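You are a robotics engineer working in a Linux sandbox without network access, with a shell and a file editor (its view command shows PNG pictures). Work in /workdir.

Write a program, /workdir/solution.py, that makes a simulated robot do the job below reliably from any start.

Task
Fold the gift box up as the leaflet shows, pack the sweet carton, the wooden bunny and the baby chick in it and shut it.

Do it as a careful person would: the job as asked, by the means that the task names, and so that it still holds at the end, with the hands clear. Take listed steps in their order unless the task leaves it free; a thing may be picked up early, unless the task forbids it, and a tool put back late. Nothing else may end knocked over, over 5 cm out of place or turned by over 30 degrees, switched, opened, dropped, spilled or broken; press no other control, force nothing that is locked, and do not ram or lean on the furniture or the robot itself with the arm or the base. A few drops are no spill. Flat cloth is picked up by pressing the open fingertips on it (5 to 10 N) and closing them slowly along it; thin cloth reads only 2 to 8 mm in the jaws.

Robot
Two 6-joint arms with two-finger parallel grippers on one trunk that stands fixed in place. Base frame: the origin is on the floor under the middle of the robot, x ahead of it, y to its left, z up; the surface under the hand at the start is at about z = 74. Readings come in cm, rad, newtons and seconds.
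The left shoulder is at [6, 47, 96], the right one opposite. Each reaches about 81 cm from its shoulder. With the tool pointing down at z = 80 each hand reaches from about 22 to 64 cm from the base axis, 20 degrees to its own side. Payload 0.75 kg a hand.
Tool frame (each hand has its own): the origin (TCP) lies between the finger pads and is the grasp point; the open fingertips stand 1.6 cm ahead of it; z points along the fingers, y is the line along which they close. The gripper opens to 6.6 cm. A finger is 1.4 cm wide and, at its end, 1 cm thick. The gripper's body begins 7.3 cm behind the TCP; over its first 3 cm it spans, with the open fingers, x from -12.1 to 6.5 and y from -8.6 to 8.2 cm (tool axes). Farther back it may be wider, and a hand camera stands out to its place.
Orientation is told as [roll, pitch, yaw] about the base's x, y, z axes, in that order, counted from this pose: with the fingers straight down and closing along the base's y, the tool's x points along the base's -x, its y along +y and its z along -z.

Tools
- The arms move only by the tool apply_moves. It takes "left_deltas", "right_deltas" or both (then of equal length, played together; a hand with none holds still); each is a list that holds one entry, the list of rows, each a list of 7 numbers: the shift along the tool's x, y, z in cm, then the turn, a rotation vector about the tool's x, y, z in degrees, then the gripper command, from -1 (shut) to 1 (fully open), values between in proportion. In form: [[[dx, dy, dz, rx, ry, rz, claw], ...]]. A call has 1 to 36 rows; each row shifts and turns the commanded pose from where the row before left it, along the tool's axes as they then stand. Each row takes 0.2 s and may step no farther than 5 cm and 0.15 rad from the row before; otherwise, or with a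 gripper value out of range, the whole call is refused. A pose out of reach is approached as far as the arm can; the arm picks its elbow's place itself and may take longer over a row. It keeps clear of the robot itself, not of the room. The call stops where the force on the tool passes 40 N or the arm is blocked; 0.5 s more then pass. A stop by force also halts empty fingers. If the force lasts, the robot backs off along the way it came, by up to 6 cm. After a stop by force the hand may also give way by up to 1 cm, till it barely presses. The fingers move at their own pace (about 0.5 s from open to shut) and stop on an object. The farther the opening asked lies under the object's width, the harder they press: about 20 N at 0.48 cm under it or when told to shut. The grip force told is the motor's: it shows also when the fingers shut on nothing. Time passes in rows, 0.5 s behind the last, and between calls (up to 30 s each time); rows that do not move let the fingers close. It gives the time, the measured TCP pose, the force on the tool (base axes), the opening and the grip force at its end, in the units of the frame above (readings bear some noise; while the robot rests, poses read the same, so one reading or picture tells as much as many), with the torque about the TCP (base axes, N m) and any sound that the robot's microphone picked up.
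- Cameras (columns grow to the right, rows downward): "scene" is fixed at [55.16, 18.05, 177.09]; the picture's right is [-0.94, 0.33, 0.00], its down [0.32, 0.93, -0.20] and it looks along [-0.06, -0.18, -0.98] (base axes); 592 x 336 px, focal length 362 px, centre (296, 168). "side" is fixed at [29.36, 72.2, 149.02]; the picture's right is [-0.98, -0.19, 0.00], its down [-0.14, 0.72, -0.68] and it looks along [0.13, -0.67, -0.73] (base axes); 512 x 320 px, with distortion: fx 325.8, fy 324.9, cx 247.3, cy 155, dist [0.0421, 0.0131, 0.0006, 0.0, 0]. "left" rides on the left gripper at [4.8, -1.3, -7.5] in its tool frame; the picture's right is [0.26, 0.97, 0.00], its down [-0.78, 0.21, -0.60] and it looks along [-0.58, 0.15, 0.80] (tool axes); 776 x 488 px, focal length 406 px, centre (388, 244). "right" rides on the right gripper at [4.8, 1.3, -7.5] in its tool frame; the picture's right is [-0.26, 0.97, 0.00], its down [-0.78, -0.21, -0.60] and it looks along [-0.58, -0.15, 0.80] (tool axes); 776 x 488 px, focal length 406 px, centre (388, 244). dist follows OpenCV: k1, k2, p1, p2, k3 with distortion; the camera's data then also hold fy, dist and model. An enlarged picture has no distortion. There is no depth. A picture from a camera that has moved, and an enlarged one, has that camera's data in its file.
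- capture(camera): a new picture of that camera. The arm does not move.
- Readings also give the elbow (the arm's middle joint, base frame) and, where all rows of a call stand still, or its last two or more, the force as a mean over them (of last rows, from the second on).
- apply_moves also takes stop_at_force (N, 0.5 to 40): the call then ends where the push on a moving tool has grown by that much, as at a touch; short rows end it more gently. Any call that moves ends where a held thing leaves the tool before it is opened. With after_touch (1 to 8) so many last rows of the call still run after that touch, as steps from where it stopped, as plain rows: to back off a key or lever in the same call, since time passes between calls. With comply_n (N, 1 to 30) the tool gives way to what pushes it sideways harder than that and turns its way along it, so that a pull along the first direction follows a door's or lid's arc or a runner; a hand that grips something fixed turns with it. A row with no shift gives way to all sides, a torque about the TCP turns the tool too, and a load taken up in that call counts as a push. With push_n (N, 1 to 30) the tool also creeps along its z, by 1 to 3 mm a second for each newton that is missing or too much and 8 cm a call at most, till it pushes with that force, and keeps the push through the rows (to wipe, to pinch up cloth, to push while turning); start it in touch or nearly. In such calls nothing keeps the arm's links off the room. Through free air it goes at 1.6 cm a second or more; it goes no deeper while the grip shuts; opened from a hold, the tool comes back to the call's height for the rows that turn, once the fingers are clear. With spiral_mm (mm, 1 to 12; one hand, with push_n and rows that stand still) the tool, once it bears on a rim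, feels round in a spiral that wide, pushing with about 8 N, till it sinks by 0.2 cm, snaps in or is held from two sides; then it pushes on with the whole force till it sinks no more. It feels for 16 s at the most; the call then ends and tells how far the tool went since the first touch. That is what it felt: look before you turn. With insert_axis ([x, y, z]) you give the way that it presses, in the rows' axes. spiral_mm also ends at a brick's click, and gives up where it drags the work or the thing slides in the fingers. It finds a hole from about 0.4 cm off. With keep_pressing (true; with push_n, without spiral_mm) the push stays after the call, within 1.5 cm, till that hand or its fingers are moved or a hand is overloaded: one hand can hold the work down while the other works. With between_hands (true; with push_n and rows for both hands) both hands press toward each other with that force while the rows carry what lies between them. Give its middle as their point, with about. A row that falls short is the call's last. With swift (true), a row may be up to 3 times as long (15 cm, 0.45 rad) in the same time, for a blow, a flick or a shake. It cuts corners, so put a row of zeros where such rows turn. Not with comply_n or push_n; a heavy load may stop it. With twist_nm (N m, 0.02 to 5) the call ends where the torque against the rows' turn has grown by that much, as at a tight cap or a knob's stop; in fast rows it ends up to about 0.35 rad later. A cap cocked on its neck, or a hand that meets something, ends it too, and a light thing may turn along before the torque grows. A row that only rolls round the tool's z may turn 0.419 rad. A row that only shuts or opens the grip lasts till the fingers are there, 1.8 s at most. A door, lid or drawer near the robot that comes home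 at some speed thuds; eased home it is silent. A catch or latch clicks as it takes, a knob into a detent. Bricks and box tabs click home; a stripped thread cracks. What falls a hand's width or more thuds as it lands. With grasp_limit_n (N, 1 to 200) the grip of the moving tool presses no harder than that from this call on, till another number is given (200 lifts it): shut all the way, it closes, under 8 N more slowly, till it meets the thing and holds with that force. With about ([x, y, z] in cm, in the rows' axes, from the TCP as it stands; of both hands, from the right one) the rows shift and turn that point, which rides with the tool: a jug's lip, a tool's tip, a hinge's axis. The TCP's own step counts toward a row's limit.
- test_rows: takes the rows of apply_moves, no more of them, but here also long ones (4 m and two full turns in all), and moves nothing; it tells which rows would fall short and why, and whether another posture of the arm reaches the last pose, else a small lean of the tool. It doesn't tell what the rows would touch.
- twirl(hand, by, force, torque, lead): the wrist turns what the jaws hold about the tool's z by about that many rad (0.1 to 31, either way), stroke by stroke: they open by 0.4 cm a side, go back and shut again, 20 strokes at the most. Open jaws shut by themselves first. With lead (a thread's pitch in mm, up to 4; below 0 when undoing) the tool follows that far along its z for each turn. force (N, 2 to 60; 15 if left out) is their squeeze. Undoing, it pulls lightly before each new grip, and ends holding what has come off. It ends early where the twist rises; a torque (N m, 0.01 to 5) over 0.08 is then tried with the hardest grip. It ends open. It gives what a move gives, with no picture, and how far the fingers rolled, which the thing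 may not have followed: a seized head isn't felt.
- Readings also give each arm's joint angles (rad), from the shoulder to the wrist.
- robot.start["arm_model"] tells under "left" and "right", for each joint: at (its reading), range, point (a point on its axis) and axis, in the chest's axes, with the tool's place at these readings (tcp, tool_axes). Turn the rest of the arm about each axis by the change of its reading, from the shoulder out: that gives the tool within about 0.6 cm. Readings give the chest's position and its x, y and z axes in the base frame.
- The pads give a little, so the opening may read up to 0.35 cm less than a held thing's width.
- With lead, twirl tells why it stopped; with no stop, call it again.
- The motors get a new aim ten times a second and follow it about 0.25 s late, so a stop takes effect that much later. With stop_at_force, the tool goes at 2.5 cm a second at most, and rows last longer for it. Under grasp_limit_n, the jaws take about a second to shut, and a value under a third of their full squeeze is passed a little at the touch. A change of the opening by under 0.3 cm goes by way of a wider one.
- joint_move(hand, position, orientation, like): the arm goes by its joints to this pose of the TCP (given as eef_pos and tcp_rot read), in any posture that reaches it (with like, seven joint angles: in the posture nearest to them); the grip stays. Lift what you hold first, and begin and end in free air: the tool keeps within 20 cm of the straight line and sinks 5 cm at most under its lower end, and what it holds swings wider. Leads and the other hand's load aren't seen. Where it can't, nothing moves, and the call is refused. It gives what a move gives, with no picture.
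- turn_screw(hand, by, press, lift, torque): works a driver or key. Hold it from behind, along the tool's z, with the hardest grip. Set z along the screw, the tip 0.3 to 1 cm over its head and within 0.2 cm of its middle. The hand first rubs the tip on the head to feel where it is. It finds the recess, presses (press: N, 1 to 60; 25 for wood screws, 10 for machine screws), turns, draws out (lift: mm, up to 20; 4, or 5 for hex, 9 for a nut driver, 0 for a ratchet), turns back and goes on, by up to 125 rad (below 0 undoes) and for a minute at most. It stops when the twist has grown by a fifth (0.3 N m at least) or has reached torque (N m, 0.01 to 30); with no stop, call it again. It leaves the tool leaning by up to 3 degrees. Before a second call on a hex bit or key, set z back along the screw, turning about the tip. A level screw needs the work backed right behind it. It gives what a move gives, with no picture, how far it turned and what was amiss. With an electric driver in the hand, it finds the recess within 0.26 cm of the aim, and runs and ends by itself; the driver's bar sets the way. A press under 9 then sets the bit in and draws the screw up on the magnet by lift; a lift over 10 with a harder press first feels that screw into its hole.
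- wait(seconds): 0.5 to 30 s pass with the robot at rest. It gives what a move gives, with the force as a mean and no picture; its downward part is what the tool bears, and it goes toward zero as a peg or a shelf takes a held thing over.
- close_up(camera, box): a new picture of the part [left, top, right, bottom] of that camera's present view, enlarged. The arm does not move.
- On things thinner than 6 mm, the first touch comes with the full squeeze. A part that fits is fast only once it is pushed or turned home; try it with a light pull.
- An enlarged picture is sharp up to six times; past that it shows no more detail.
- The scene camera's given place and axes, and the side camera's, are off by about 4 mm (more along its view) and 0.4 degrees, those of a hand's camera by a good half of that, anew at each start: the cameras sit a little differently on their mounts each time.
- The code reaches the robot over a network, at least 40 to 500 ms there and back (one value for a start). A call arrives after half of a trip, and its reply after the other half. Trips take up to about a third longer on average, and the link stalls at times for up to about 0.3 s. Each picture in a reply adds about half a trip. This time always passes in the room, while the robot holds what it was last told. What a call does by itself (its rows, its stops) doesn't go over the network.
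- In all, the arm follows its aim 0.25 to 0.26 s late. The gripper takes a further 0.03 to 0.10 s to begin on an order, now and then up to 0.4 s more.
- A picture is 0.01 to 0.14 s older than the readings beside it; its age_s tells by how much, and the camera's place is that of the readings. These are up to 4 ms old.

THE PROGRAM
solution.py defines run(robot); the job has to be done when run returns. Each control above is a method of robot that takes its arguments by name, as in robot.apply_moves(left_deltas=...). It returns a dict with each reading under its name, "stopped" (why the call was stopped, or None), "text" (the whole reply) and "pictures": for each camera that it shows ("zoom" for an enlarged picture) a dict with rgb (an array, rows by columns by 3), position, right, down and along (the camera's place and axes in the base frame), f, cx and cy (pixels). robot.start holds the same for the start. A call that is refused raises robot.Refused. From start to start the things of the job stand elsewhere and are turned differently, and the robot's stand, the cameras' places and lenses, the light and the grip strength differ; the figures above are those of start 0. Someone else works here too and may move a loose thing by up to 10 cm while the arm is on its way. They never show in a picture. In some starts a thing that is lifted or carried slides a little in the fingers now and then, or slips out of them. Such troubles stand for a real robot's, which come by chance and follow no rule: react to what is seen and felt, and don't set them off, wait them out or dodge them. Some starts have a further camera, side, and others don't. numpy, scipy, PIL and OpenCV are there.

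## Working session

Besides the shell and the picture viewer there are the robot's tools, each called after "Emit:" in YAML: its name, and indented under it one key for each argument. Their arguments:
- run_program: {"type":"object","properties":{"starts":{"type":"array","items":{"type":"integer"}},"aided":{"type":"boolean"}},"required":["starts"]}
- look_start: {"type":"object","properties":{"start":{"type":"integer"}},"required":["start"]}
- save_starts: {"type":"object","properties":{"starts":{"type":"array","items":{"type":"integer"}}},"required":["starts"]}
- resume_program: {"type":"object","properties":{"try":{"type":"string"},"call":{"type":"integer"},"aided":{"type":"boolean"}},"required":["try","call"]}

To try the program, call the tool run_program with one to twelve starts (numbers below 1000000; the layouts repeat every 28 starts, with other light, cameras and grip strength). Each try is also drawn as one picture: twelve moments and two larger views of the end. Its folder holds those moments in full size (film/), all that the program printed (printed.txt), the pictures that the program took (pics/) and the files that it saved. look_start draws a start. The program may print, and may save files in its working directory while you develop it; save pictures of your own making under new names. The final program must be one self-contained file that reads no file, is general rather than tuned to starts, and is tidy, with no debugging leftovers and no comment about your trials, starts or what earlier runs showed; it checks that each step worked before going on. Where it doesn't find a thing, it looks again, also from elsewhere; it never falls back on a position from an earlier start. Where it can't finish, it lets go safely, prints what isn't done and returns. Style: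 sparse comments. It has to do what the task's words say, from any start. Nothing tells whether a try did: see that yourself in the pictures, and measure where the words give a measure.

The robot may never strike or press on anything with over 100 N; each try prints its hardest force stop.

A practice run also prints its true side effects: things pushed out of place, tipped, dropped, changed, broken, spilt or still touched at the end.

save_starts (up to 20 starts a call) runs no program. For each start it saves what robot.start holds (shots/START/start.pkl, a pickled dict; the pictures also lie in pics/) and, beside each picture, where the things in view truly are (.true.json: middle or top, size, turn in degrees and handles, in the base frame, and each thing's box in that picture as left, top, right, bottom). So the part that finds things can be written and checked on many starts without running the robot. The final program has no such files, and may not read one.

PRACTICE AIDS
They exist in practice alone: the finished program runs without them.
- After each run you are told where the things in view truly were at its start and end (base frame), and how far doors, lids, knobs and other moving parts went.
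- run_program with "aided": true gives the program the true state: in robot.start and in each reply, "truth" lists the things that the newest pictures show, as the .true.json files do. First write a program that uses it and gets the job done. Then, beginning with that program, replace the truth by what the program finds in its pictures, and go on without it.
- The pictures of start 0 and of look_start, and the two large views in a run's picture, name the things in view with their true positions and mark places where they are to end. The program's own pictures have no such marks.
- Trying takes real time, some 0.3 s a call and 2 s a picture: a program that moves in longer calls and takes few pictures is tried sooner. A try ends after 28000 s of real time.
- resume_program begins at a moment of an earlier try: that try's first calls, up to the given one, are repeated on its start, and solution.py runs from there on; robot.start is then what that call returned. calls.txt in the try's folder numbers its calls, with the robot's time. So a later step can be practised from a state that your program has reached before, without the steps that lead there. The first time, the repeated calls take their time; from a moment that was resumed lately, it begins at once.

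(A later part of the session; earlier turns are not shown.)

```bash
cd /workdir && sed -n '/def see/,$p' m_cal.py && sed -n 20,109p m_motion.py
```

```text
    def see(self, folds):
        return track([Evidence(view) for view in self.views()], self.box, folds, self.locked)

    def confirm(self):
        """Makes sure that the box has stayed in its place while a hand was on its way."""
        box, share = self.see({})
        if share < 0.45 or (np.abs(box.state - self.box.state)[:3] > [0.7, 0.7, 4]).any():
            raise Failed("the box has moved")

    def search(self, folds):
        """Looks for the box farther off. Gives it and the share of its edges that is found."""
        box = self.box.folded(folds or {})
        self.box = box.placed(find_place([Evidence(self.views(13)[0])], box.state, 12, 20)[:3])
        return self.see(None)
class Motion:
    def __init__(self, robot):
        self.robot = robot
        self.arms = {h: Arm(h, robot.start) for h in HANDS}
        self.reply = robot.start
        self.box = None
        self.carrying = False
        self.trail = {h: [] for h in HANDS}
        self.clicks = 0
        self.things = np.zeros((0, 4), np.float32)

    def call(self, name, **args):
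        r = self.reply = getattr(self.robot, name)(**args)
        if "left_eef_pos" in r:
            for arm in self.arms.values():
                arm.read(r)
        self.clicks += r["text"].count("click")
        return r

    def steps(self, arm, points, start=None):
        """Cuts waypoints into one step (true joint angles, grip, force) for each row."""
        q, grip, push = start or (arm.q_goal + arm.offset, arm.grip, arm.push)
        a = (*arm.fk(q), grip, push, 15)
        out = []
        for w in points:
            b = [old if new is None else new for old, new in zip(a, way(*w))]
            v = rotvec(b[1] @ a[1].T)
            n = max(1, int(np.ceil(max(np.linalg.norm(b[0] - a[0]) / (0.2 * b[4]), np.linalg.norm(v) / 0.1, np.linalg.norm(b[3] - a[3]) / 9) - 1e-3)))
            for t in np.arange(1, n + 1) / n:
                q, miss = arm.ik(a[0] + (b[0] - a[0]) * t, rot(v * t) @ a[1], q)
                if miss > 0.05:
                    raise Failed(f"the {arm.name} hand can't reach {np.round(b[0], 1)}")
                out.append((q, a[2] + (b[2] - a[2]) * t, a[3] + (b[3] - a[3]) * t))
            a = b
        return out

    def rows(self, arm, steps):
        rows, states = [], []
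        q0, (p0, R0), lead, jaws = arm.q_goal, arm.sent, arm.lead, arm.grip
        for q, grip, push in steps:
            q = q - arm.offset
            lag, sag = arm.slack(q, push)
            lead = np.clip(lead + 5 * (q - q0), -lag, lag)
            p, R = arm.fk(q + lead - sag)
            shift, v = R0.T @ (p - TIP * R[:, 2] - p0) + TIP * Z, rotvec(R0.T @ R)
            shift, v = shift / max(1, np.linalg.norm(shift) / 4.95), v / max(1, np.linalg.norm(v) / 0.148)
            R = R0 @ rot(v)
            p = p0 + R0 @ (shift - TIP * Z) + TIP * R[:, 2]
            if abs(grip - jaws) > 0.1 or abs(grip) > 0.999:
                jaws = float(np.clip(grip, -1, 1))
            rows.append([*map(float, shift), *map(float, np.degrees(v)), jaws])
            q0, p0, R0 = q, p, R
            states.append((q, lead, (p, R), jaws, push))
        return rows, states

    def play(self, plans, **args):
        """Runs steps, the same number for each hand. Card that springs from a finger does not end the move."""
        while n := min(36, *map(len, plans.values())):
            held = {h: (arm.q_goal + arm.offset, arm.grip, arm.push) for h, arm in self.arms.items() if arm.push.any()}
            parts = {h: self.rows(self.arms[h], steps[:n]) for h, steps in plans.items()}
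            r = self.call("apply_moves", **{h + "_deltas": [rows] for h, (rows, _) in parts.items()}, **args)
            if row := re.search(r"row (\d+)", r["stopped"] or ""):
                n = min(n, max(int(row[1]), 1))
            for h, (_, states) in parts.items():
                arm = self.arms[h]
                arm.q_goal, arm.lead, arm.sent, arm.grip, arm.push = states[n - 1]
                self.trail[h] += plans[h][:n]
            short = [h for h in plans if f"{h} hand out of reach" in r["text"]]
            for h in HANDS if r["stopped"] else short:
                self.arms[h].reset()
            if short and not re.search(r"short by 0\.[0-4] cm and 0\.0[0-3]?\d? rad", r["text"]):
                self.arms[short[0]].shy = min(self.arms[short[0]].shy + 0.5, 1.0)
                raise Failed(f"the {short[0]} hand fell short")
            if r["stopped"] and (self.carrying or "left the tool" not in r["stopped"]):
                raise Failed(r["stopped"])
            plans = {h: steps[n - bool(r["stopped"]):] for h, steps in plans.items()}
            if r["stopped"]:
                plans = {h: [step] * min(map(len, plans.values())) for h, step in held.items()} | plans

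    def move(self, h, *points, **args):
        self.play({h: self.steps(self.arms[h], points)}, **args)

    def press(self, h, force):
        """Corrects the push of a hand that is in touch by what it reads."""
        arm = self.arms[h]
        self.move(h, way(push=arm.push + force + arm.force))

    def wait(self, seconds):
        self.call("wait", seconds=seconds)
```

```bash
cd /workdir && for s in 3047 3048; do echo == $s; awk '/lift the back wall/{n++} /raise the back/{n=0} n==1||n==2||n==3||n==6||n==7' runs/085_start$s/verbose.txt | grep -v "^$" | grep -v " r " | cut -c1-100; done; echo == 3024;  awk '/lift the back wall/{n++} /raise the back/{n=0} n' runs/085_start3024/verbose.txt | cut -c1-100; for d in runs/08[45]_*; do echo -n "${d#runs/08} "; grep "lift the back" $d/log.txt | sed -E 's/.*wall: (.).*/\1&/' | awk '{m="-"; if (match($0,/Ba[0-9]+/)) m=substr($0,RSTART+2,RLENGTH-2); printf "%s%s ", substr($0,1,1), m}'; echo; done | paste - - -
```

```text
== 3047
42 83s cpu26 2m lift the back wall:
   chose left 0.9 [14.] [-1.1  6.7 79.2 46. ]
   43 l travel box(36.7 17.2 8) carton(-12.7 -36.0 1.4 75 t0) bunny(-4.7 -37.6 1.2 -15 t0) chick(2.9
 -> box(36.7 17.2 8)
   chose left 1.7 [14.] []
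   55 l 23.6 9.6 0.09 e -0.1 -0.0 -0.1 f 1 0 11 g0.0  
   56 l 23.6 8.7 0.10 e -0.1 -0.1 0.0 f -8 8 6 g0.0  
   57 l 23.7 8.4 0.13 e -0.0 -0.3 0.0 f -3 5 2 g0.0  
   59 l 23.6 8.0 0.61 e -0.1 -0.7 -0.2 f 7 -0 -4 g0.0 Ba2 Tu-6 
   60 l 22.6 7.1 4.43 e -0.6 -1.6 0.1 f 5 -2 -1 g0.0 Ba-0 Tu-0 box(36.9 17.1 6) 
   61 l 21.0 6.9 8.65 e -0.6 -1.6 0.1 f 5 -1 -2 g0.0  
   63 l 18.7 6.9 12.28 e -0.4 -1.4 0.3 f 5 -1 -1 g0.0  
   65 l 21.1 6.9 8.70 e -0.5 -1.5 0.2 f -5 2 0 g0.0  
   66 l 21.8 11.0 8.36 e 0.2 0.1 -0.1 f 5 -1 -2 g0.0  
 -> LO2 LT-2 LI-2 box(36.9 17.1 6)
72 139s cpu28 4m lift the back wall:
   chose left 1.3 [14.] []
   77 l 23.6 9.7 0.06 e -0.1 0.1 -0.2 f 2 -1 13 g0.0  
   78 l 23.7 8.7 0.11 e -0.1 -0.1 0.0 f -4 6 4 g0.0  
   79 l 23.7 8.7 0.11 e -0.0 -0.0 0.0 f -7 8 4 g0.0  
   81 l 23.3 7.3 1.08 e -0.4 -1.5 0.3 f 5 -1 -3 g0.0  
   82 l 22.5 6.8 4.70 e -0.7 -1.9 0.4 f 7 -4 -2 g0.0  
   83 l 21.0 6.8 8.79 e -0.6 -1.8 0.3 f 5 -2 -2 g0.0  
   85 l 18.5 6.7 12.26 e -0.6 -1.6 0.3 f 5 -1 -2 g0.0  
   87 l 20.9 6.8 8.82 e -0.7 -1.8 0.3 f -5 1 1 g0.0  
   88 l 21.7 11.1 8.42 e 0.1 0.1 -0.0 f 6 -0 -2 g0.0  
 -> LW-2
94 178s cpu29 5m lift the back wall:
   chose left 1.3 [14.] []
   99 l 23.8 9.5 0.09 e 0.1 -0.1 -0.1 f 0 -1 8 g0.0  
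   100 l 23.7 8.7 0.10 e -0.1 -0.1 0.0 f -7 7 5 g0.0  
   101 l 23.7 8.7 0.11 e -0.0 -0.1 0.0 f -4 5 2 g0.0  
   103 l 23.5 8.0 0.89 e -0.2 -0.8 0.1 f 6 -1 -2 g0.0  
   104 l 22.7 7.2 4.54 e -0.5 -1.5 0.2 f 5 -2 -1 g0.0  
   105 l 21.2 7.2 8.80 e -0.4 -1.3 0.3 f 6 -1 -2 g0.0  
   107 l 18.7 7.1 12.17 e -0.4 -1.3 0.2 f 5 -1 -2 g0.0  
   109 l 21.2 7.3 8.79 e -0.3 -1.3 0.3 f -5 2 1 g0.0  
   110 l 21.6 11.2 8.50 e 0.0 0.2 -0.0 f 6 -0 -2 g0.0  
 -> Ba2 box(37.1 16.8 4)
170 314s cpu34 9m lift the back wall:
   chose left 1.0 [14.] []
   175 l 23.7 9.7 0.08 e 0.0 0.0 -0.2 f -2 0 14 g0.0  
   176 l 23.7 8.7 0.09 e -0.1 -0.1 0.0 f -4 5 4 g0.0  
   177 l 23.7 8.7 0.09 e -0.0 -0.0 0.0 f -7 7 5 g0.0  
   179 l 23.7 8.6 0.81 e 0.0 -0.2 0.0 f 7 0 -3 g0.0 Ba2 
   180 l 23.2 8.5 4.48 e 0.0 -0.2 0.1 f 6 1 -2 g0.0 Ba10 Li7 
   181 l 21.5 7.8 8.74 e -0.1 -0.7 0.3 f 6 -2 -1 g0.0 Ba3 Li-0 
   183 l 18.7 6.9 12.15 e -0.4 -1.4 0.2 f 6 -0 -2 g0.0  
   185 l 21.2 7.1 8.74 e -0.4 -1.4 0.3 f -4 1 0 g0.0  
   186 l 21.7 11.3 8.60 e 0.1 0.3 0.1 f 6 -1 -2 g0.0  
 -> Ba5
192 353s cpu35 10m lift the back wall:
   chose left 0.9 [14.] []
   196 l 23.5 9.6 0.07 e -0.3 -0.0 -0.2 f -2 2 10 g0.0  
   197 l 23.7 8.7 0.12 e -0.0 -0.2 0.1 f -1 4 3 g0.0 box(37.5 16.5 -0) 
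   198 l 23.7 8.7 0.11 e -0.0 0.0 0.0 f -7 7 3 g0.0  
   200 l 23.7 8.3 0.88 e -0.0 -0.3 0.1 f 6 0 -2 g0.0 Ba6 
   201 l 23.0 8.2 4.28 e -0.2 -0.4 -0.1 f 8 0 -3 g0.0 Ba14 Li6 
   202 l 21.3 7.8 8.23 e -0.3 -0.6 -0.2 f 5 1 -3 g0.0 Ba26 Li10 
   204 l 18.8 7.7 11.78 e -0.3 -0.6 -0.2 f 6 -1 -3 g0.0 Ba40 
   206 l 21.5 7.7 8.65 e -0.1 -0.7 0.2 f -5 2 1 g0.0 Ba30 Li5 
   207 l 21.7 11.2 8.37 e 0.1 0.2 -0.1 f 6 -1 -1 g0.0 Ba14 Li-0 
 -> Ba15 RW2 RO2 box(37.6 16.5 -0)
== 3048
42 95s cpu30 3m lift the back wall:
   chose left 0.5 [37.4] [-0.9  5.1 67.8 48. ]
   chose right -10.6 [51.6] [-0.3  2.2  9.6 39.4]
   43 l travel carton(33.3 -22.4 1.4 -75 t0) bunny(25.5 -25.1 1.2 195 t0) chick(17.7 -26.9 2.0 -75 t
 -> LFE2 box(37.0 12.2 -24)
   chose left 0.6 [39.] []
   56 l 23.6 9.7 0.35 e 0.0 0.1 -0.2 f -8 6 15 g0.0  
   57 l 23.7 8.5 0.38 e 0.1 -0.4 0.0 f 2 3 2 g0.0  
   58 l 23.7 8.4 0.37 e 0.1 -0.0 0.0 f -1 6 3 g0.0  
   60 l 23.6 7.9 1.19 e 0.0 -0.6 0.2 f 9 -2 -3 g0.0 Ba2 
   61 l 23.1 7.6 4.72 e 0.0 -0.9 0.1 f 8 -2 -3 g0.0 Ba10 Li8 
   62 l 21.0 6.5 8.64 e -0.5 -1.9 -0.1 f 4 -3 -2 g0.0 Ba1 Li-1 box(37.2 11.8 -25) 
   64 l 18.5 6.2 12.40 e -0.5 -2.0 0.2 f 4 -2 -1 g0.0  
   66 l 20.8 6.2 8.35 e -0.7 -2.2 -0.4 f -1 2 2 g0.0  
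   67 l 21.3 11.3 8.29 e -0.2 0.4 -0.4 f -1 1 2 g0.0  
 -> Ba2 Li-2 box(37.2 11.8 -26)
73 165s cpu36 4m lift the back wall:
   chose left 0.5 [40.1] []
   77 l 23.6 9.9 0.36 e 0.0 0.2 -0.2 f -5 5 13 g0.0  
   78 l 23.7 8.9 0.37 e 0.1 0.1 0.0 f -2 6 5 g0.0  
   79 l 23.7 8.6 0.38 e 0.2 -0.2 0.0 f -2 6 4 g0.0  
   81 l 23.2 6.5 1.09 e -0.3 -2.4 0.0 f 5 -4 -3 g0.0 box(37.2 11.6 -28) 
   82 l 22.7 6.1 4.63 e -0.4 -2.8 0.0 f 5 -4 -3 g0.0  
   83 l 21.0 6.2 8.68 e -0.5 -2.5 -0.1 f 1 -0 -2 g0.0  
   85 l 18.7 6.1 12.19 e -0.4 -2.5 -0.0 f 5 -3 -2 g0.0  
   87 l 20.9 5.9 8.75 e -0.6 -2.8 0.0 f -1 -0 2 g0.0  
   88 l 21.7 11.8 8.87 e 0.2 0.5 0.1 f -5 3 2 g0.0  
 -> box(37.1 11.6 -28)
94 210s cpu39 6m lift the back wall:
   chose left 0.4 [41.7] []
   100 l 23.5 9.6 0.38 e -0.1 0.0 -0.2 f -10 6 13 g0.0  
   101 l 23.5 8.4 0.40 e -0.0 -0.4 0.0 f 1 4 2 g0.0  
   102 l 23.5 8.3 0.40 e -0.0 -0.0 0.0 f 0 5 2 g0.0  
   104 l 23.7 8.0 1.23 e 0.1 -0.5 0.2 f 8 -3 -3 g0.0 Ba2 Li1 
   105 l 23.1 7.8 4.73 e 0.1 -0.6 0.1 f 8 -2 -4 g0.0 Ba10 Li7 box(37.2 11.3 -30) 
   106 l 21.2 6.7 8.93 e -0.2 -1.6 0.2 f 0 -1 -2 g0.0 Ba1 Li-1 
   108 l 18.6 6.4 12.38 e -0.4 -1.8 0.2 f 5 -3 -1 g0.0  
   110 l 21.1 6.3 8.91 e -0.3 -2.0 0.1 f 0 0 1 g0.0  
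   111 l 21.7 11.4 8.88 e 0.2 0.6 0.1 f -5 3 2 g0.0  
 -> Tu2 LW-2 RFE2 box(37.2 11.3 -30)
172 371s cpu47 10m lift the back wall:
   chose left 0.2 [44.8] []
   177 l 23.4 9.7 0.40 e -0.2 0.1 -0.2 f -7 6 14 g0.0  
   178 l 23.4 9.1 0.39 e -0.1 0.3 -0.0 f -1 6 5 g0.0  
   179 l 23.5 8.7 0.39 e -0.1 -0.1 -0.0 f -4 7 5 g0.0  
   181 l 23.5 8.6 1.23 e 0.0 -0.3 0.2 f 8 -2 -3 g0.0 Ba3 
   182 l 23.1 8.6 4.45 e 0.0 -0.3 -0.2 f 7 -2 -4 g0.0 Ba10 Li6 
   183 l 21.3 8.2 8.87 e -0.2 -0.6 0.1 f 0 0 -2 g0.0 Ba0 Li-1 
   185 l 18.7 6.8 12.40 e -0.3 -1.9 0.2 f 6 -4 -2 g0.0 Ba2 
   187 l 21.2 6.6 9.08 e -0.2 -2.2 0.3 f 4 -2 -2 g0.0  
   188 l 21.4 12.0 8.62 e -0.1 0.7 -0.1 f -5 3 1 g0.0  
 -> Ba3 RO2
194 417s cpu49 12m lift the back wall:
   chose left 0.2 [45.] []
   200 l 23.4 9.5 0.40 e -0.1 -0.1 -0.2 f -2 3 10 g0.0  
   201 l 23.5 9.3 0.42 e -0.0 0.5 0.0 f 1 3 2 g0.0  
   202 l 23.5 8.7 0.42 e -0.0 -0.1 0.0 f 0 4 2 g0.0  
   203 l 23.6 8.6 0.45 e 0.0 -0.1 0.1 f 3 2 1 g0.0  
   205 l 23.4 8.6 1.20 e -0.1 -0.2 0.1 f 8 -2 -4 g0.0 Ba5 
   206 l 22.9 8.5 4.38 e -0.1 -0.3 -0.3 f 8 -1 -3 g0.0 Ba13 Li4 
   207 l 21.4 8.3 8.47 e -0.1 -0.3 -0.3 f 3 2 -3 g0.0 Ba23 Li10 
   209 l 18.7 8.1 12.02 e -0.2 -0.5 -0.2 f 7 -2 -4 g0.0 Ba37 Li12 box(37.4 10.9 -34) 
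   211 l 21.2 8.0 9.32 e -0.2 -0.6 0.5 f 3 1 -2 g0.0 Ba30 Li5 
   212 l 21.4 12.2 8.91 e -0.1 1.0 0.1 f -6 2 2 g0.0 Ba12 
   214 l travel Li-1
 -> Ba13 box(37.4 10.8 -35)
== 3024
42 88s cpu27 2m lift the back wall:
   chose left 0.6 [14.9] [-3.7  7.4 60.9 44.2]

   47 r -3.9 -6.5 0.58 e -0.2 -0.0 -0.1 f -1 -2 20 g6.6  
 -> box(37.0 21.1 -6)
   chose left 1.2 [14.9] []
   56 l 23.7 9.7 0.12 e -0.1 0.0 -0.1 f -3 0 12 g0.0  
   57 l 23.8 8.7 0.13 e 0.0 -0.1 0.0 f -1 5 3 g0.0  
   58 l 23.8 8.7 0.14 e 0.0 -0.0 0.0 f -4 6 2 g0.0  
   59 r -3.9 -6.5 0.61 e -0.2 0.0 -0.1 f 1 -2 18 g6.6  
   60 l 23.7 7.8 1.12 e -0.0 -0.9 0.3 f 8 -0 -2 g0.0 Ba2 Li2 box(37.1 21.0 -8) 
   61 l 23.1 7.6 4.65 e -0.1 -1.1 0.3 f 8 1 -3 g0.0 Ba10 Li8 
   62 l 21.5 7.5 8.64 e -0.1 -1.0 0.1 f 5 1 -2 g0.0 Ba21 Li12 
   64 l 19.0 7.4 12.36 e -0.2 -1.0 0.4 f 6 1 -1 g0.0 Ba36 box(37.3 20.8 -10) 
   66 l 21.5 6.5 9.09 e -0.1 -2.0 0.6 f -2 1 1 g0.0 Ba11 Li-2 
   67 l 21.4 11.0 8.46 e -0.2 0.0 -0.1 f 6 -0 -2 g0.0  
   68 r -3.9 -6.5 0.60 e -0.2 0.0 -0.1 f 2 -1 18 g6.6  
 -> Ba12 Li-3 Tu2 RBE2 box(37.3 20.6 -10)

4_start2017 l8 l16 	4_start2019 l- r5 r- r13 	4_start2023 l12 
4_start2025 l3 l14 	4_start2029 l2 l11 	4_start2033 l10 
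4_start2035 l2 l7 l14 	4_start2037 l3 l14 	4_start2038 l8 l16 
4_start2039 l- l2 l- l- l- l4 l16 	4_start2041 l3 l11 	4_start2042 l11 
5_start3024 l12 	5_start3025 l5 l15 	5_start3026 l- r- r5 r11 
5_start3028 l5 l15 	5_start3029 l4 l14 	5_start3036 l2 l- l12 
5_start3037 l2 l12 	5_start3039 l3 l12 	5_start3040 l3 l14 
5_start3046 l6 l16 	5_start3047 l- l- l2 l- l- l5 l15 	5_start3048 l2 l- l- l- l- l3 l13 
```

```bash
cd /workdir && sed -n '1,/def see/p' m_cal.py; sed -n 1,13p m_motion.py; sed -n '132,$p' m_motion.py
```

```text
from m_motion import *

# ---------------------------------------------------------------- calibration
VIEWPOINTS = [(45, -10, 0, 33), (10, -15, 25, 33), (45, 10, 15, 30), (85, 5, -10, 33), (110, -15, -25, 33), (60, -25, -25, 30), (30, -20, -15, 36), (0, 5, 30, 30)]
VIEWPOINTS += [(yaw, lean, roll, 35) for lean in (10, 0, 20) for yaw in (60, 30, 90, 5, 115) for roll in (0, 25, -25, 45, -45)]


def pose_error(a, b):
    return np.r_[a[0] - b[0], cv2.Rodrigues(a[1] @ b[1].T)[0].ravel()]


def adjust(arms, scene, box, sightings):
    """Fits the joints' offsets, the cameras' mounts and the blank's place to camera poses seen in the blank's frame.

    A sighting is (camera, joint readings, pose, covariance). Gives the scene camera's pose and the blank."""
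    noise = np.diag([0.03] * 3 + [0.001] * 3) ** 2
    whiten = [np.linalg.inv(np.linalg.cholesky(s[3] + noise)) for s in sightings]
    spread = np.r_[np.tile([0.02, 0.02, 0.03, 0.06, 0.06, 0.06], 2), np.tile([0.15] * 3 + [0.004] * 3, 2), [0.5] * 3, [0.007] * 3, 5, 5, 10]

    def parts(x):
        x = x * spread
        mounts = {h: shifted(arms[h].told_mount, d) for h, d in zip(HANDS, x[12:24].reshape(2, 6))}
        return dict(zip(HANDS, x[:12].reshape(2, 6))), mounts, shifted(scene, x[24:30]), box.state[:3] + x[30:]

    def residuals(x):
        offsets, mounts, fixed, (bx, by, yaw) = parts(x)
        back, out = turn(Z, box.state[2] - yaw), []
        for (name, q, seen, _), W in zip(sightings, whiten):
            p, R = fixed
            if name in arms:
                p, R = arms[name].fk(q + offsets[name])
                p, R = p + R @ mounts[name][0], R @ mounts[name][1]
            out.append(W @ pose_error((back @ (p - [bx, by, 0]) + [*box.state[:2], 0], back @ R), seen))
        return np.r_[np.concatenate(out), x]

    fit = least_squares(residuals, np.zeros(len(spread)))
    offsets, mounts, fixed, place = parts(least_squares(residuals, fit.x, loss="soft_l1", f_scale=2.0).x)
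    for h, arm in arms.items():
        arm.offset, arm.mount = offsets[h], mounts[h]
    return fixed, flat_box(*place)


class Eyes(Motion):
    def __init__(self, robot):
        super().__init__(robot)
        self.gains = {"scene": balance(robot.start["pictures"]["scene"])}
        self.lens = View(robot.start["pictures"]["scene"], self.gains["scene"])
        self.scene = self.lens.p, self.lens.R
        self.free, self.room, self.tray = None, self.things, None
        self.gifts, self.stowed, self.mirages = {}, set(), []
        self.parked, self.locked = {}, {}

    def picture(self, h):
        picture = self.call("capture", camera=h)["pictures"][h]
        return View(picture, self.gains[h] if h in self.gains else balance(picture), self.arms[h].camera())

    def zoom(self, points):
        """An enlarged picture of the scene camera that holds these points."""
        size, uv = self.lens.size, self.lens.project(points, self.scene)
        lo, hi = uv.min(0) - 6, uv.max(0) + 6
        span = size * np.clip(((hi - lo) / size).max(), 1 / 6, 1)
        lo = np.clip((lo + hi - span) / 2, 0, size - span)
        reply = self.call("close_up", camera="scene", box=[int(round(v)) for v in (*lo, *(lo + span))])
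        return View(reply["pictures"]["zoom"], self.gains["scene"], self.scene)

    def overview(self):
        return self.zoom([(x, y, TABLE) for x in (16, 74) for y in (-48, 46)])

    def travel(self, h, *pose, **args):
        self.parked.pop(h, None)
        super().travel(h, *pose, **args)

    def rest(self, h):
        """Takes a hand out of the way and out of the scene camera's view of the table."""
        if self.parked.get(h) != "rest":
            self.travel(h, np.array([24, SIDE[h] * 54, 100.0]), turn(Z, -SIDE[h] * 20) @ DOWN)
            self.parked[h] = "rest"

    def face(self, h, eye, target):
        """Takes a hand's camera to that place and turns it on the target."""
        arm, along = self.arms[h], unit(target - eye)
        right = unit(cross(along, Z))
        R = turn(right, -7) @ np.array([right, cross(along, right), along]).T @ arm.mount[1].T
        self.travel(h, eye - R @ arm.mount[0], R, 1)

    def watch(self, h):
        """Takes a hand aside, with its camera on the box."""
        if self.parked.get(h) != "watch":
            middle = np.array([*self.box.state[:2], TABLE + 4])
            self.face(h, middle + [max(-5, 26 - middle[0]), SIDE[h] * 30, 24], middle + 2 * X)
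            self.parked[h] = "watch"

    def viewpoint(self, h, yaw, lean, roll, distance):
        """A pose from which the hand's camera looks at the blank's middle."""
        arm, s = self.arms[h], SIDE[h]
        R = turn(Z, -s * yaw) @ turn(Y, -lean) @ turn(X, -s * roll) @ DOWN
        aim = R @ arm.mount[1] @ unit([0, -0.15, 1])
        p = self.box.point([5, 0, 0]) - distance * aim - R @ arm.mount[0]
        return p + Z * max(0, TABLE + 12 - p[2]), R

    def sightings(self, h):
        arm, tried, found, gains = self.arms[h], [], [], []
        for spec in VIEWPOINTS:
            p, R = self.viewpoint(h, *spec)
            q, miss, elbow = arm.posture(p, R)
            new = all(np.linalg.norm(q - other) > 0.45 for other in tried)
            if len(found) < 8 and len(tried) < 12 and new and ease(arm, q, miss) > 0 and clearance(arm, p, R, 1, self.things, elbow) > 3:
                tried.append(q)
                self.travel(h, p, R, 1)
                view = self.picture(h)
                if seen := locate_camera(view, self.box, 100):
                    found.append((h, arm.q.copy(), *seen))
                    gains.append(balance(view.picture))
        if gains:
            self.gains[h] = np.median(gains, 0)
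        self.rest(h)
        return found

    def calibrate(self):
        """Finds the blank and learns from it where the hands and cameras truly are."""
        for h in HANDS:
            self.rest(h)
        for _ in range(4):
            self.gains["scene"] = balance(self.overview().picture)
            view = self.overview()
            self.free, self.room, self.tray = survey(view)
            self.things = self.room
            self.box, share = find_blank(view)
            if share < 0.6:
                continue
            before = locate_camera(self.zoom(self.box.point(EDGE_AT)), self.box, 20)
            found = [self.sightings(h) for h in HANDS]
            after = locate_camera(self.zoom(self.box.point(EDGE_AT)), self.box, 20)
            if before and after and min(map(len, found)) > 2 and np.linalg.norm(before[0][0] - after[0][0]) < 1.5:
                self.scene, self.box = adjust(self.arms, self.scene, self.box, [("scene", None, *before), ("scene", None, *after), *found[0], *found[1]])
                return self.take_stock()
        raise Stuck("the flat box is not to be seen")

    def take_stock(self):
        for h in HANDS:
            self.rest(h)
        self.free, self.room, self.tray = survey(self.overview())
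        self.find_gifts()

    def inside(self, gift):
        x, y, _ = self.box.local(gift.foot)
        return abs(x) < WIDE and abs(y) < LONG

    def level(self, p):
        """The height of what a thing at p stands on, or None off the table."""
        i, j = np.round((p[:2] - [TABLE_X[0, 0], TABLE_Y[0, 0]]) / CELL).astype(int)
        if (np.abs(self.box.local(p)[:2]) < [WIDE, LONG]).all():
            return TABLE + CARD
        if np.hypot(*(self.room[self.room[:, 3] > 0, :2] - p[:2]).T).min(initial=9) < 1.2:
            return TABLE + 0.4
        return TABLE if 0 <= i < len(self.free) and 0 <= j < len(self.free[0]) and self.free[i, j] > 0 else None

    def around(self, p, reach):
        return self.zoom([p + [x, y, 0] for x in (-reach, reach) for y in (-reach, reach)])

    def note(self, gifts, but=None):
        self.gifts.update(gifts)
        self.things = np.concatenate([self.room] + [gift.cloud() for name, gift in self.gifts.items() if name != but and not self.inside(gift)])

    def gift_views(self, wanted):
        """Pictures of where the wanted gifts were, of the tray and the box, from a hand too, and then of the whole table."""
        tray = self.room[self.room[:, 3] > 0, :3]
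        places = [tray.mean(0)] * bool(len(tray)) + [self.box.point([0, 0, 0])]
        for name in GIFTS:
            if name in wanted and name in self.gifts:
                yield self.around(self.gifts[name].foot, 7)
        for p in places:
            yield self.around(p, 12)
        for p in places[::-1]:
            with suppress(Failed):
                self.face("right", p + [max(-7, 24 - p[0]), -8, 32], p)
                view = self.picture("right")
                self.rest("right")
                yield view
        for x, y in grid((30, 54), (-32, -7, 18)):
            yield self.around(np.array([x, y, TABLE]), 14)

    def credible(self, gift):
        """A gift that was set down in the box is taken to lie outside it only on good evidence."""
        return gift.name not in self.stowed or self.inside(gift) or (gift.match > 0.78 and all(np.linalg.norm(gift.foot - p) > 3 for p in self.mirages))

    def find_gifts(self):
        wanted = set(GIFTS)
        self.note({name: Gift(name, self.box.point([0, 0, CARD / 2]), 0) for name in self.stowed})
        for view in self.gift_views(wanted):
            found = {name: gift for name in wanted if (gift := find_gift(view, name, self.level)) and self.credible(gift)}
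            self.note(found)
            wanted -= set(found)
            if not wanted:
                break

    def aim(self, h, gift):
        """How far beside its reckoned place the hand's camera sees a gift that it is about to grip."""
        seen = find_gift(self.picture(h), gift.name, self.level)
        turned = seen and gift.name != "chick" and abs((seen.heading - gift.heading + 90) % 180 - 90) > 12
        if not seen or turned or np.linalg.norm(seen.foot - gift.foot) > 1.8:
            self.mirages += [gift.foot] * (not seen)
            self.note({gift.name: seen or gift})
            raise Failed(f"the {gift.name} has moved")
        return seen.foot - gift.foot

    def views(self, margin=3):
        corners = self.box.edges(np.arange(len(EDGE_AT)), np.zeros(len(EDGE_AT)))
        around = np.concatenate([corners + [x, y, 0] for x, y in grid((-margin, margin), (-margin, margin))] + [corners + 3 * Z])
        return [self.zoom(around)] + [self.picture(h) for h in HANDS if self.parked.get(h) == "watch"]

    def see(self, folds):
from m_room import *
from m_track import *

# ---------------------------------------------------------------- motion
OTHER = {"left": "right", "right": "left"}
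SIDE = {"left": 1, "right": -1}


def way(p=None, R=None, grip=None, push=(0, 0, 0), speed=None):
    """A waypoint: the fingertips' place, the tool's axes, the grip, the force that the tool is to exert, and cm/s."""
    return p, R, grip, np.asarray(push, float), speed


    def route(self, h, p, R, grip, load=0):
        """Steps through free air to that pose, by the first of some detours that keeps clear of everything."""
        arm = self.arms[h]
        cloud = self.obstacles(h)
        q0, (q1, miss) = arm.q_goal + arm.offset, arm.ik(p, R, arm.posture(p, R)[0])
        if miss > 0.02:
            raise Failed(f"the {h} hand can't reach {np.round(p, 1)}")

        def room_at(q):
            tip, axes, P, _ = arm.chain(q)
            return min(clearance(arm, tip, axes, grip_of(load) if load else grip, cloud, P[2], load > 0), tip[2] - TABLE), tip

        ends = [(q0, *arm.fk(q0)), (q1, p, R)]
        room = [min(room_at(q)[0], 2.0) - 0.1 for q, _, _ in ends]
        rng = np.random.default_rng(0)
        # a detour leads from either end back along the tool, to the hand's own side, up and toward the robot
        detours = [(0, 0, 0, 0), (0, 0, 6, 0), (6, 0, 0, 0), (5, 0, 8, 0), (10, 0, 0, 0), (0, 10, 6, 0), (3, 12, 5, 4), (5, 0, 16, 0), (6, 14, 12, 0), (6, 22, 16, 0)]
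        detours = [np.array([d, d]) for d in detours]
        best = (-np.inf, None, None)
        for i in range(70):
            detour = detours[i] if i < len(detours) else best[2] + rng.normal(size=(2, 4)) * [3, 6, 4, 3] * (rng.random((2, 4)) < 0.5)
            vias = [arm.ik(e - back * A[:, 2] + [-near, SIDE[h] * aside, up], A, q)[0] for (q, e, A), (back, aside, up, near) in zip(ends, detour) if i]
            path = [q0, *vias, q1]
            legs = [self.swing(arm, a, b, grip) for a, b in zip(path, path[1:])]
            steps = [s for leg in legs[:-1] for s in leg[:-3] + leg[-1:]] + legs[-1]
            margin = np.inf
            for q, _, _ in steps:
                near, tip = room_at(q)
                need = min(2.0, *(r + 0.25 * np.linalg.norm(tip - e[1]) for r, e in zip(room, ends)))
                margin = min(margin, near - need)
                if margin < best[0]:
                    break
            if margin > best[0]:
                best = (margin, steps, detour)
            if best[0] > -0.02 * i:
                break
        if best[0] < -1.2:
            raise Failed(f"the {h} hand has no free way to {np.round(p, 1)}")
        return best[1]

    def travel(self, h, p, R, grip=None, load=0):
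        arm = self.arms[h]
        grip = arm.grip if grip is None else grip
        if grip < arm.grip:
            self.play({h: [(arm.q_goal + arm.offset, grip, np.zeros(3))]})
        steps = self.route(h, p, R, arm.grip, load)
        steps[-3:] = [(q, grip, push) for q, _, push in steps[-3:]]
        self.trail[h] = []
        self.play({h: steps})
        self.trail[h] = steps[-1:]
        arm.learn()

    def settle(self, h, within=0.15):
        arm = self.arms[h]
        for _ in range(3):
            if np.linalg.norm(arm.pose[0] - arm.goal[0]) < within:
                break
            q, arm.q_goal = arm.q_goal + arm.offset, arm.q.copy()
            self.play({h: [(q, arm.grip, np.zeros(3))]})
            arm.learn()
```

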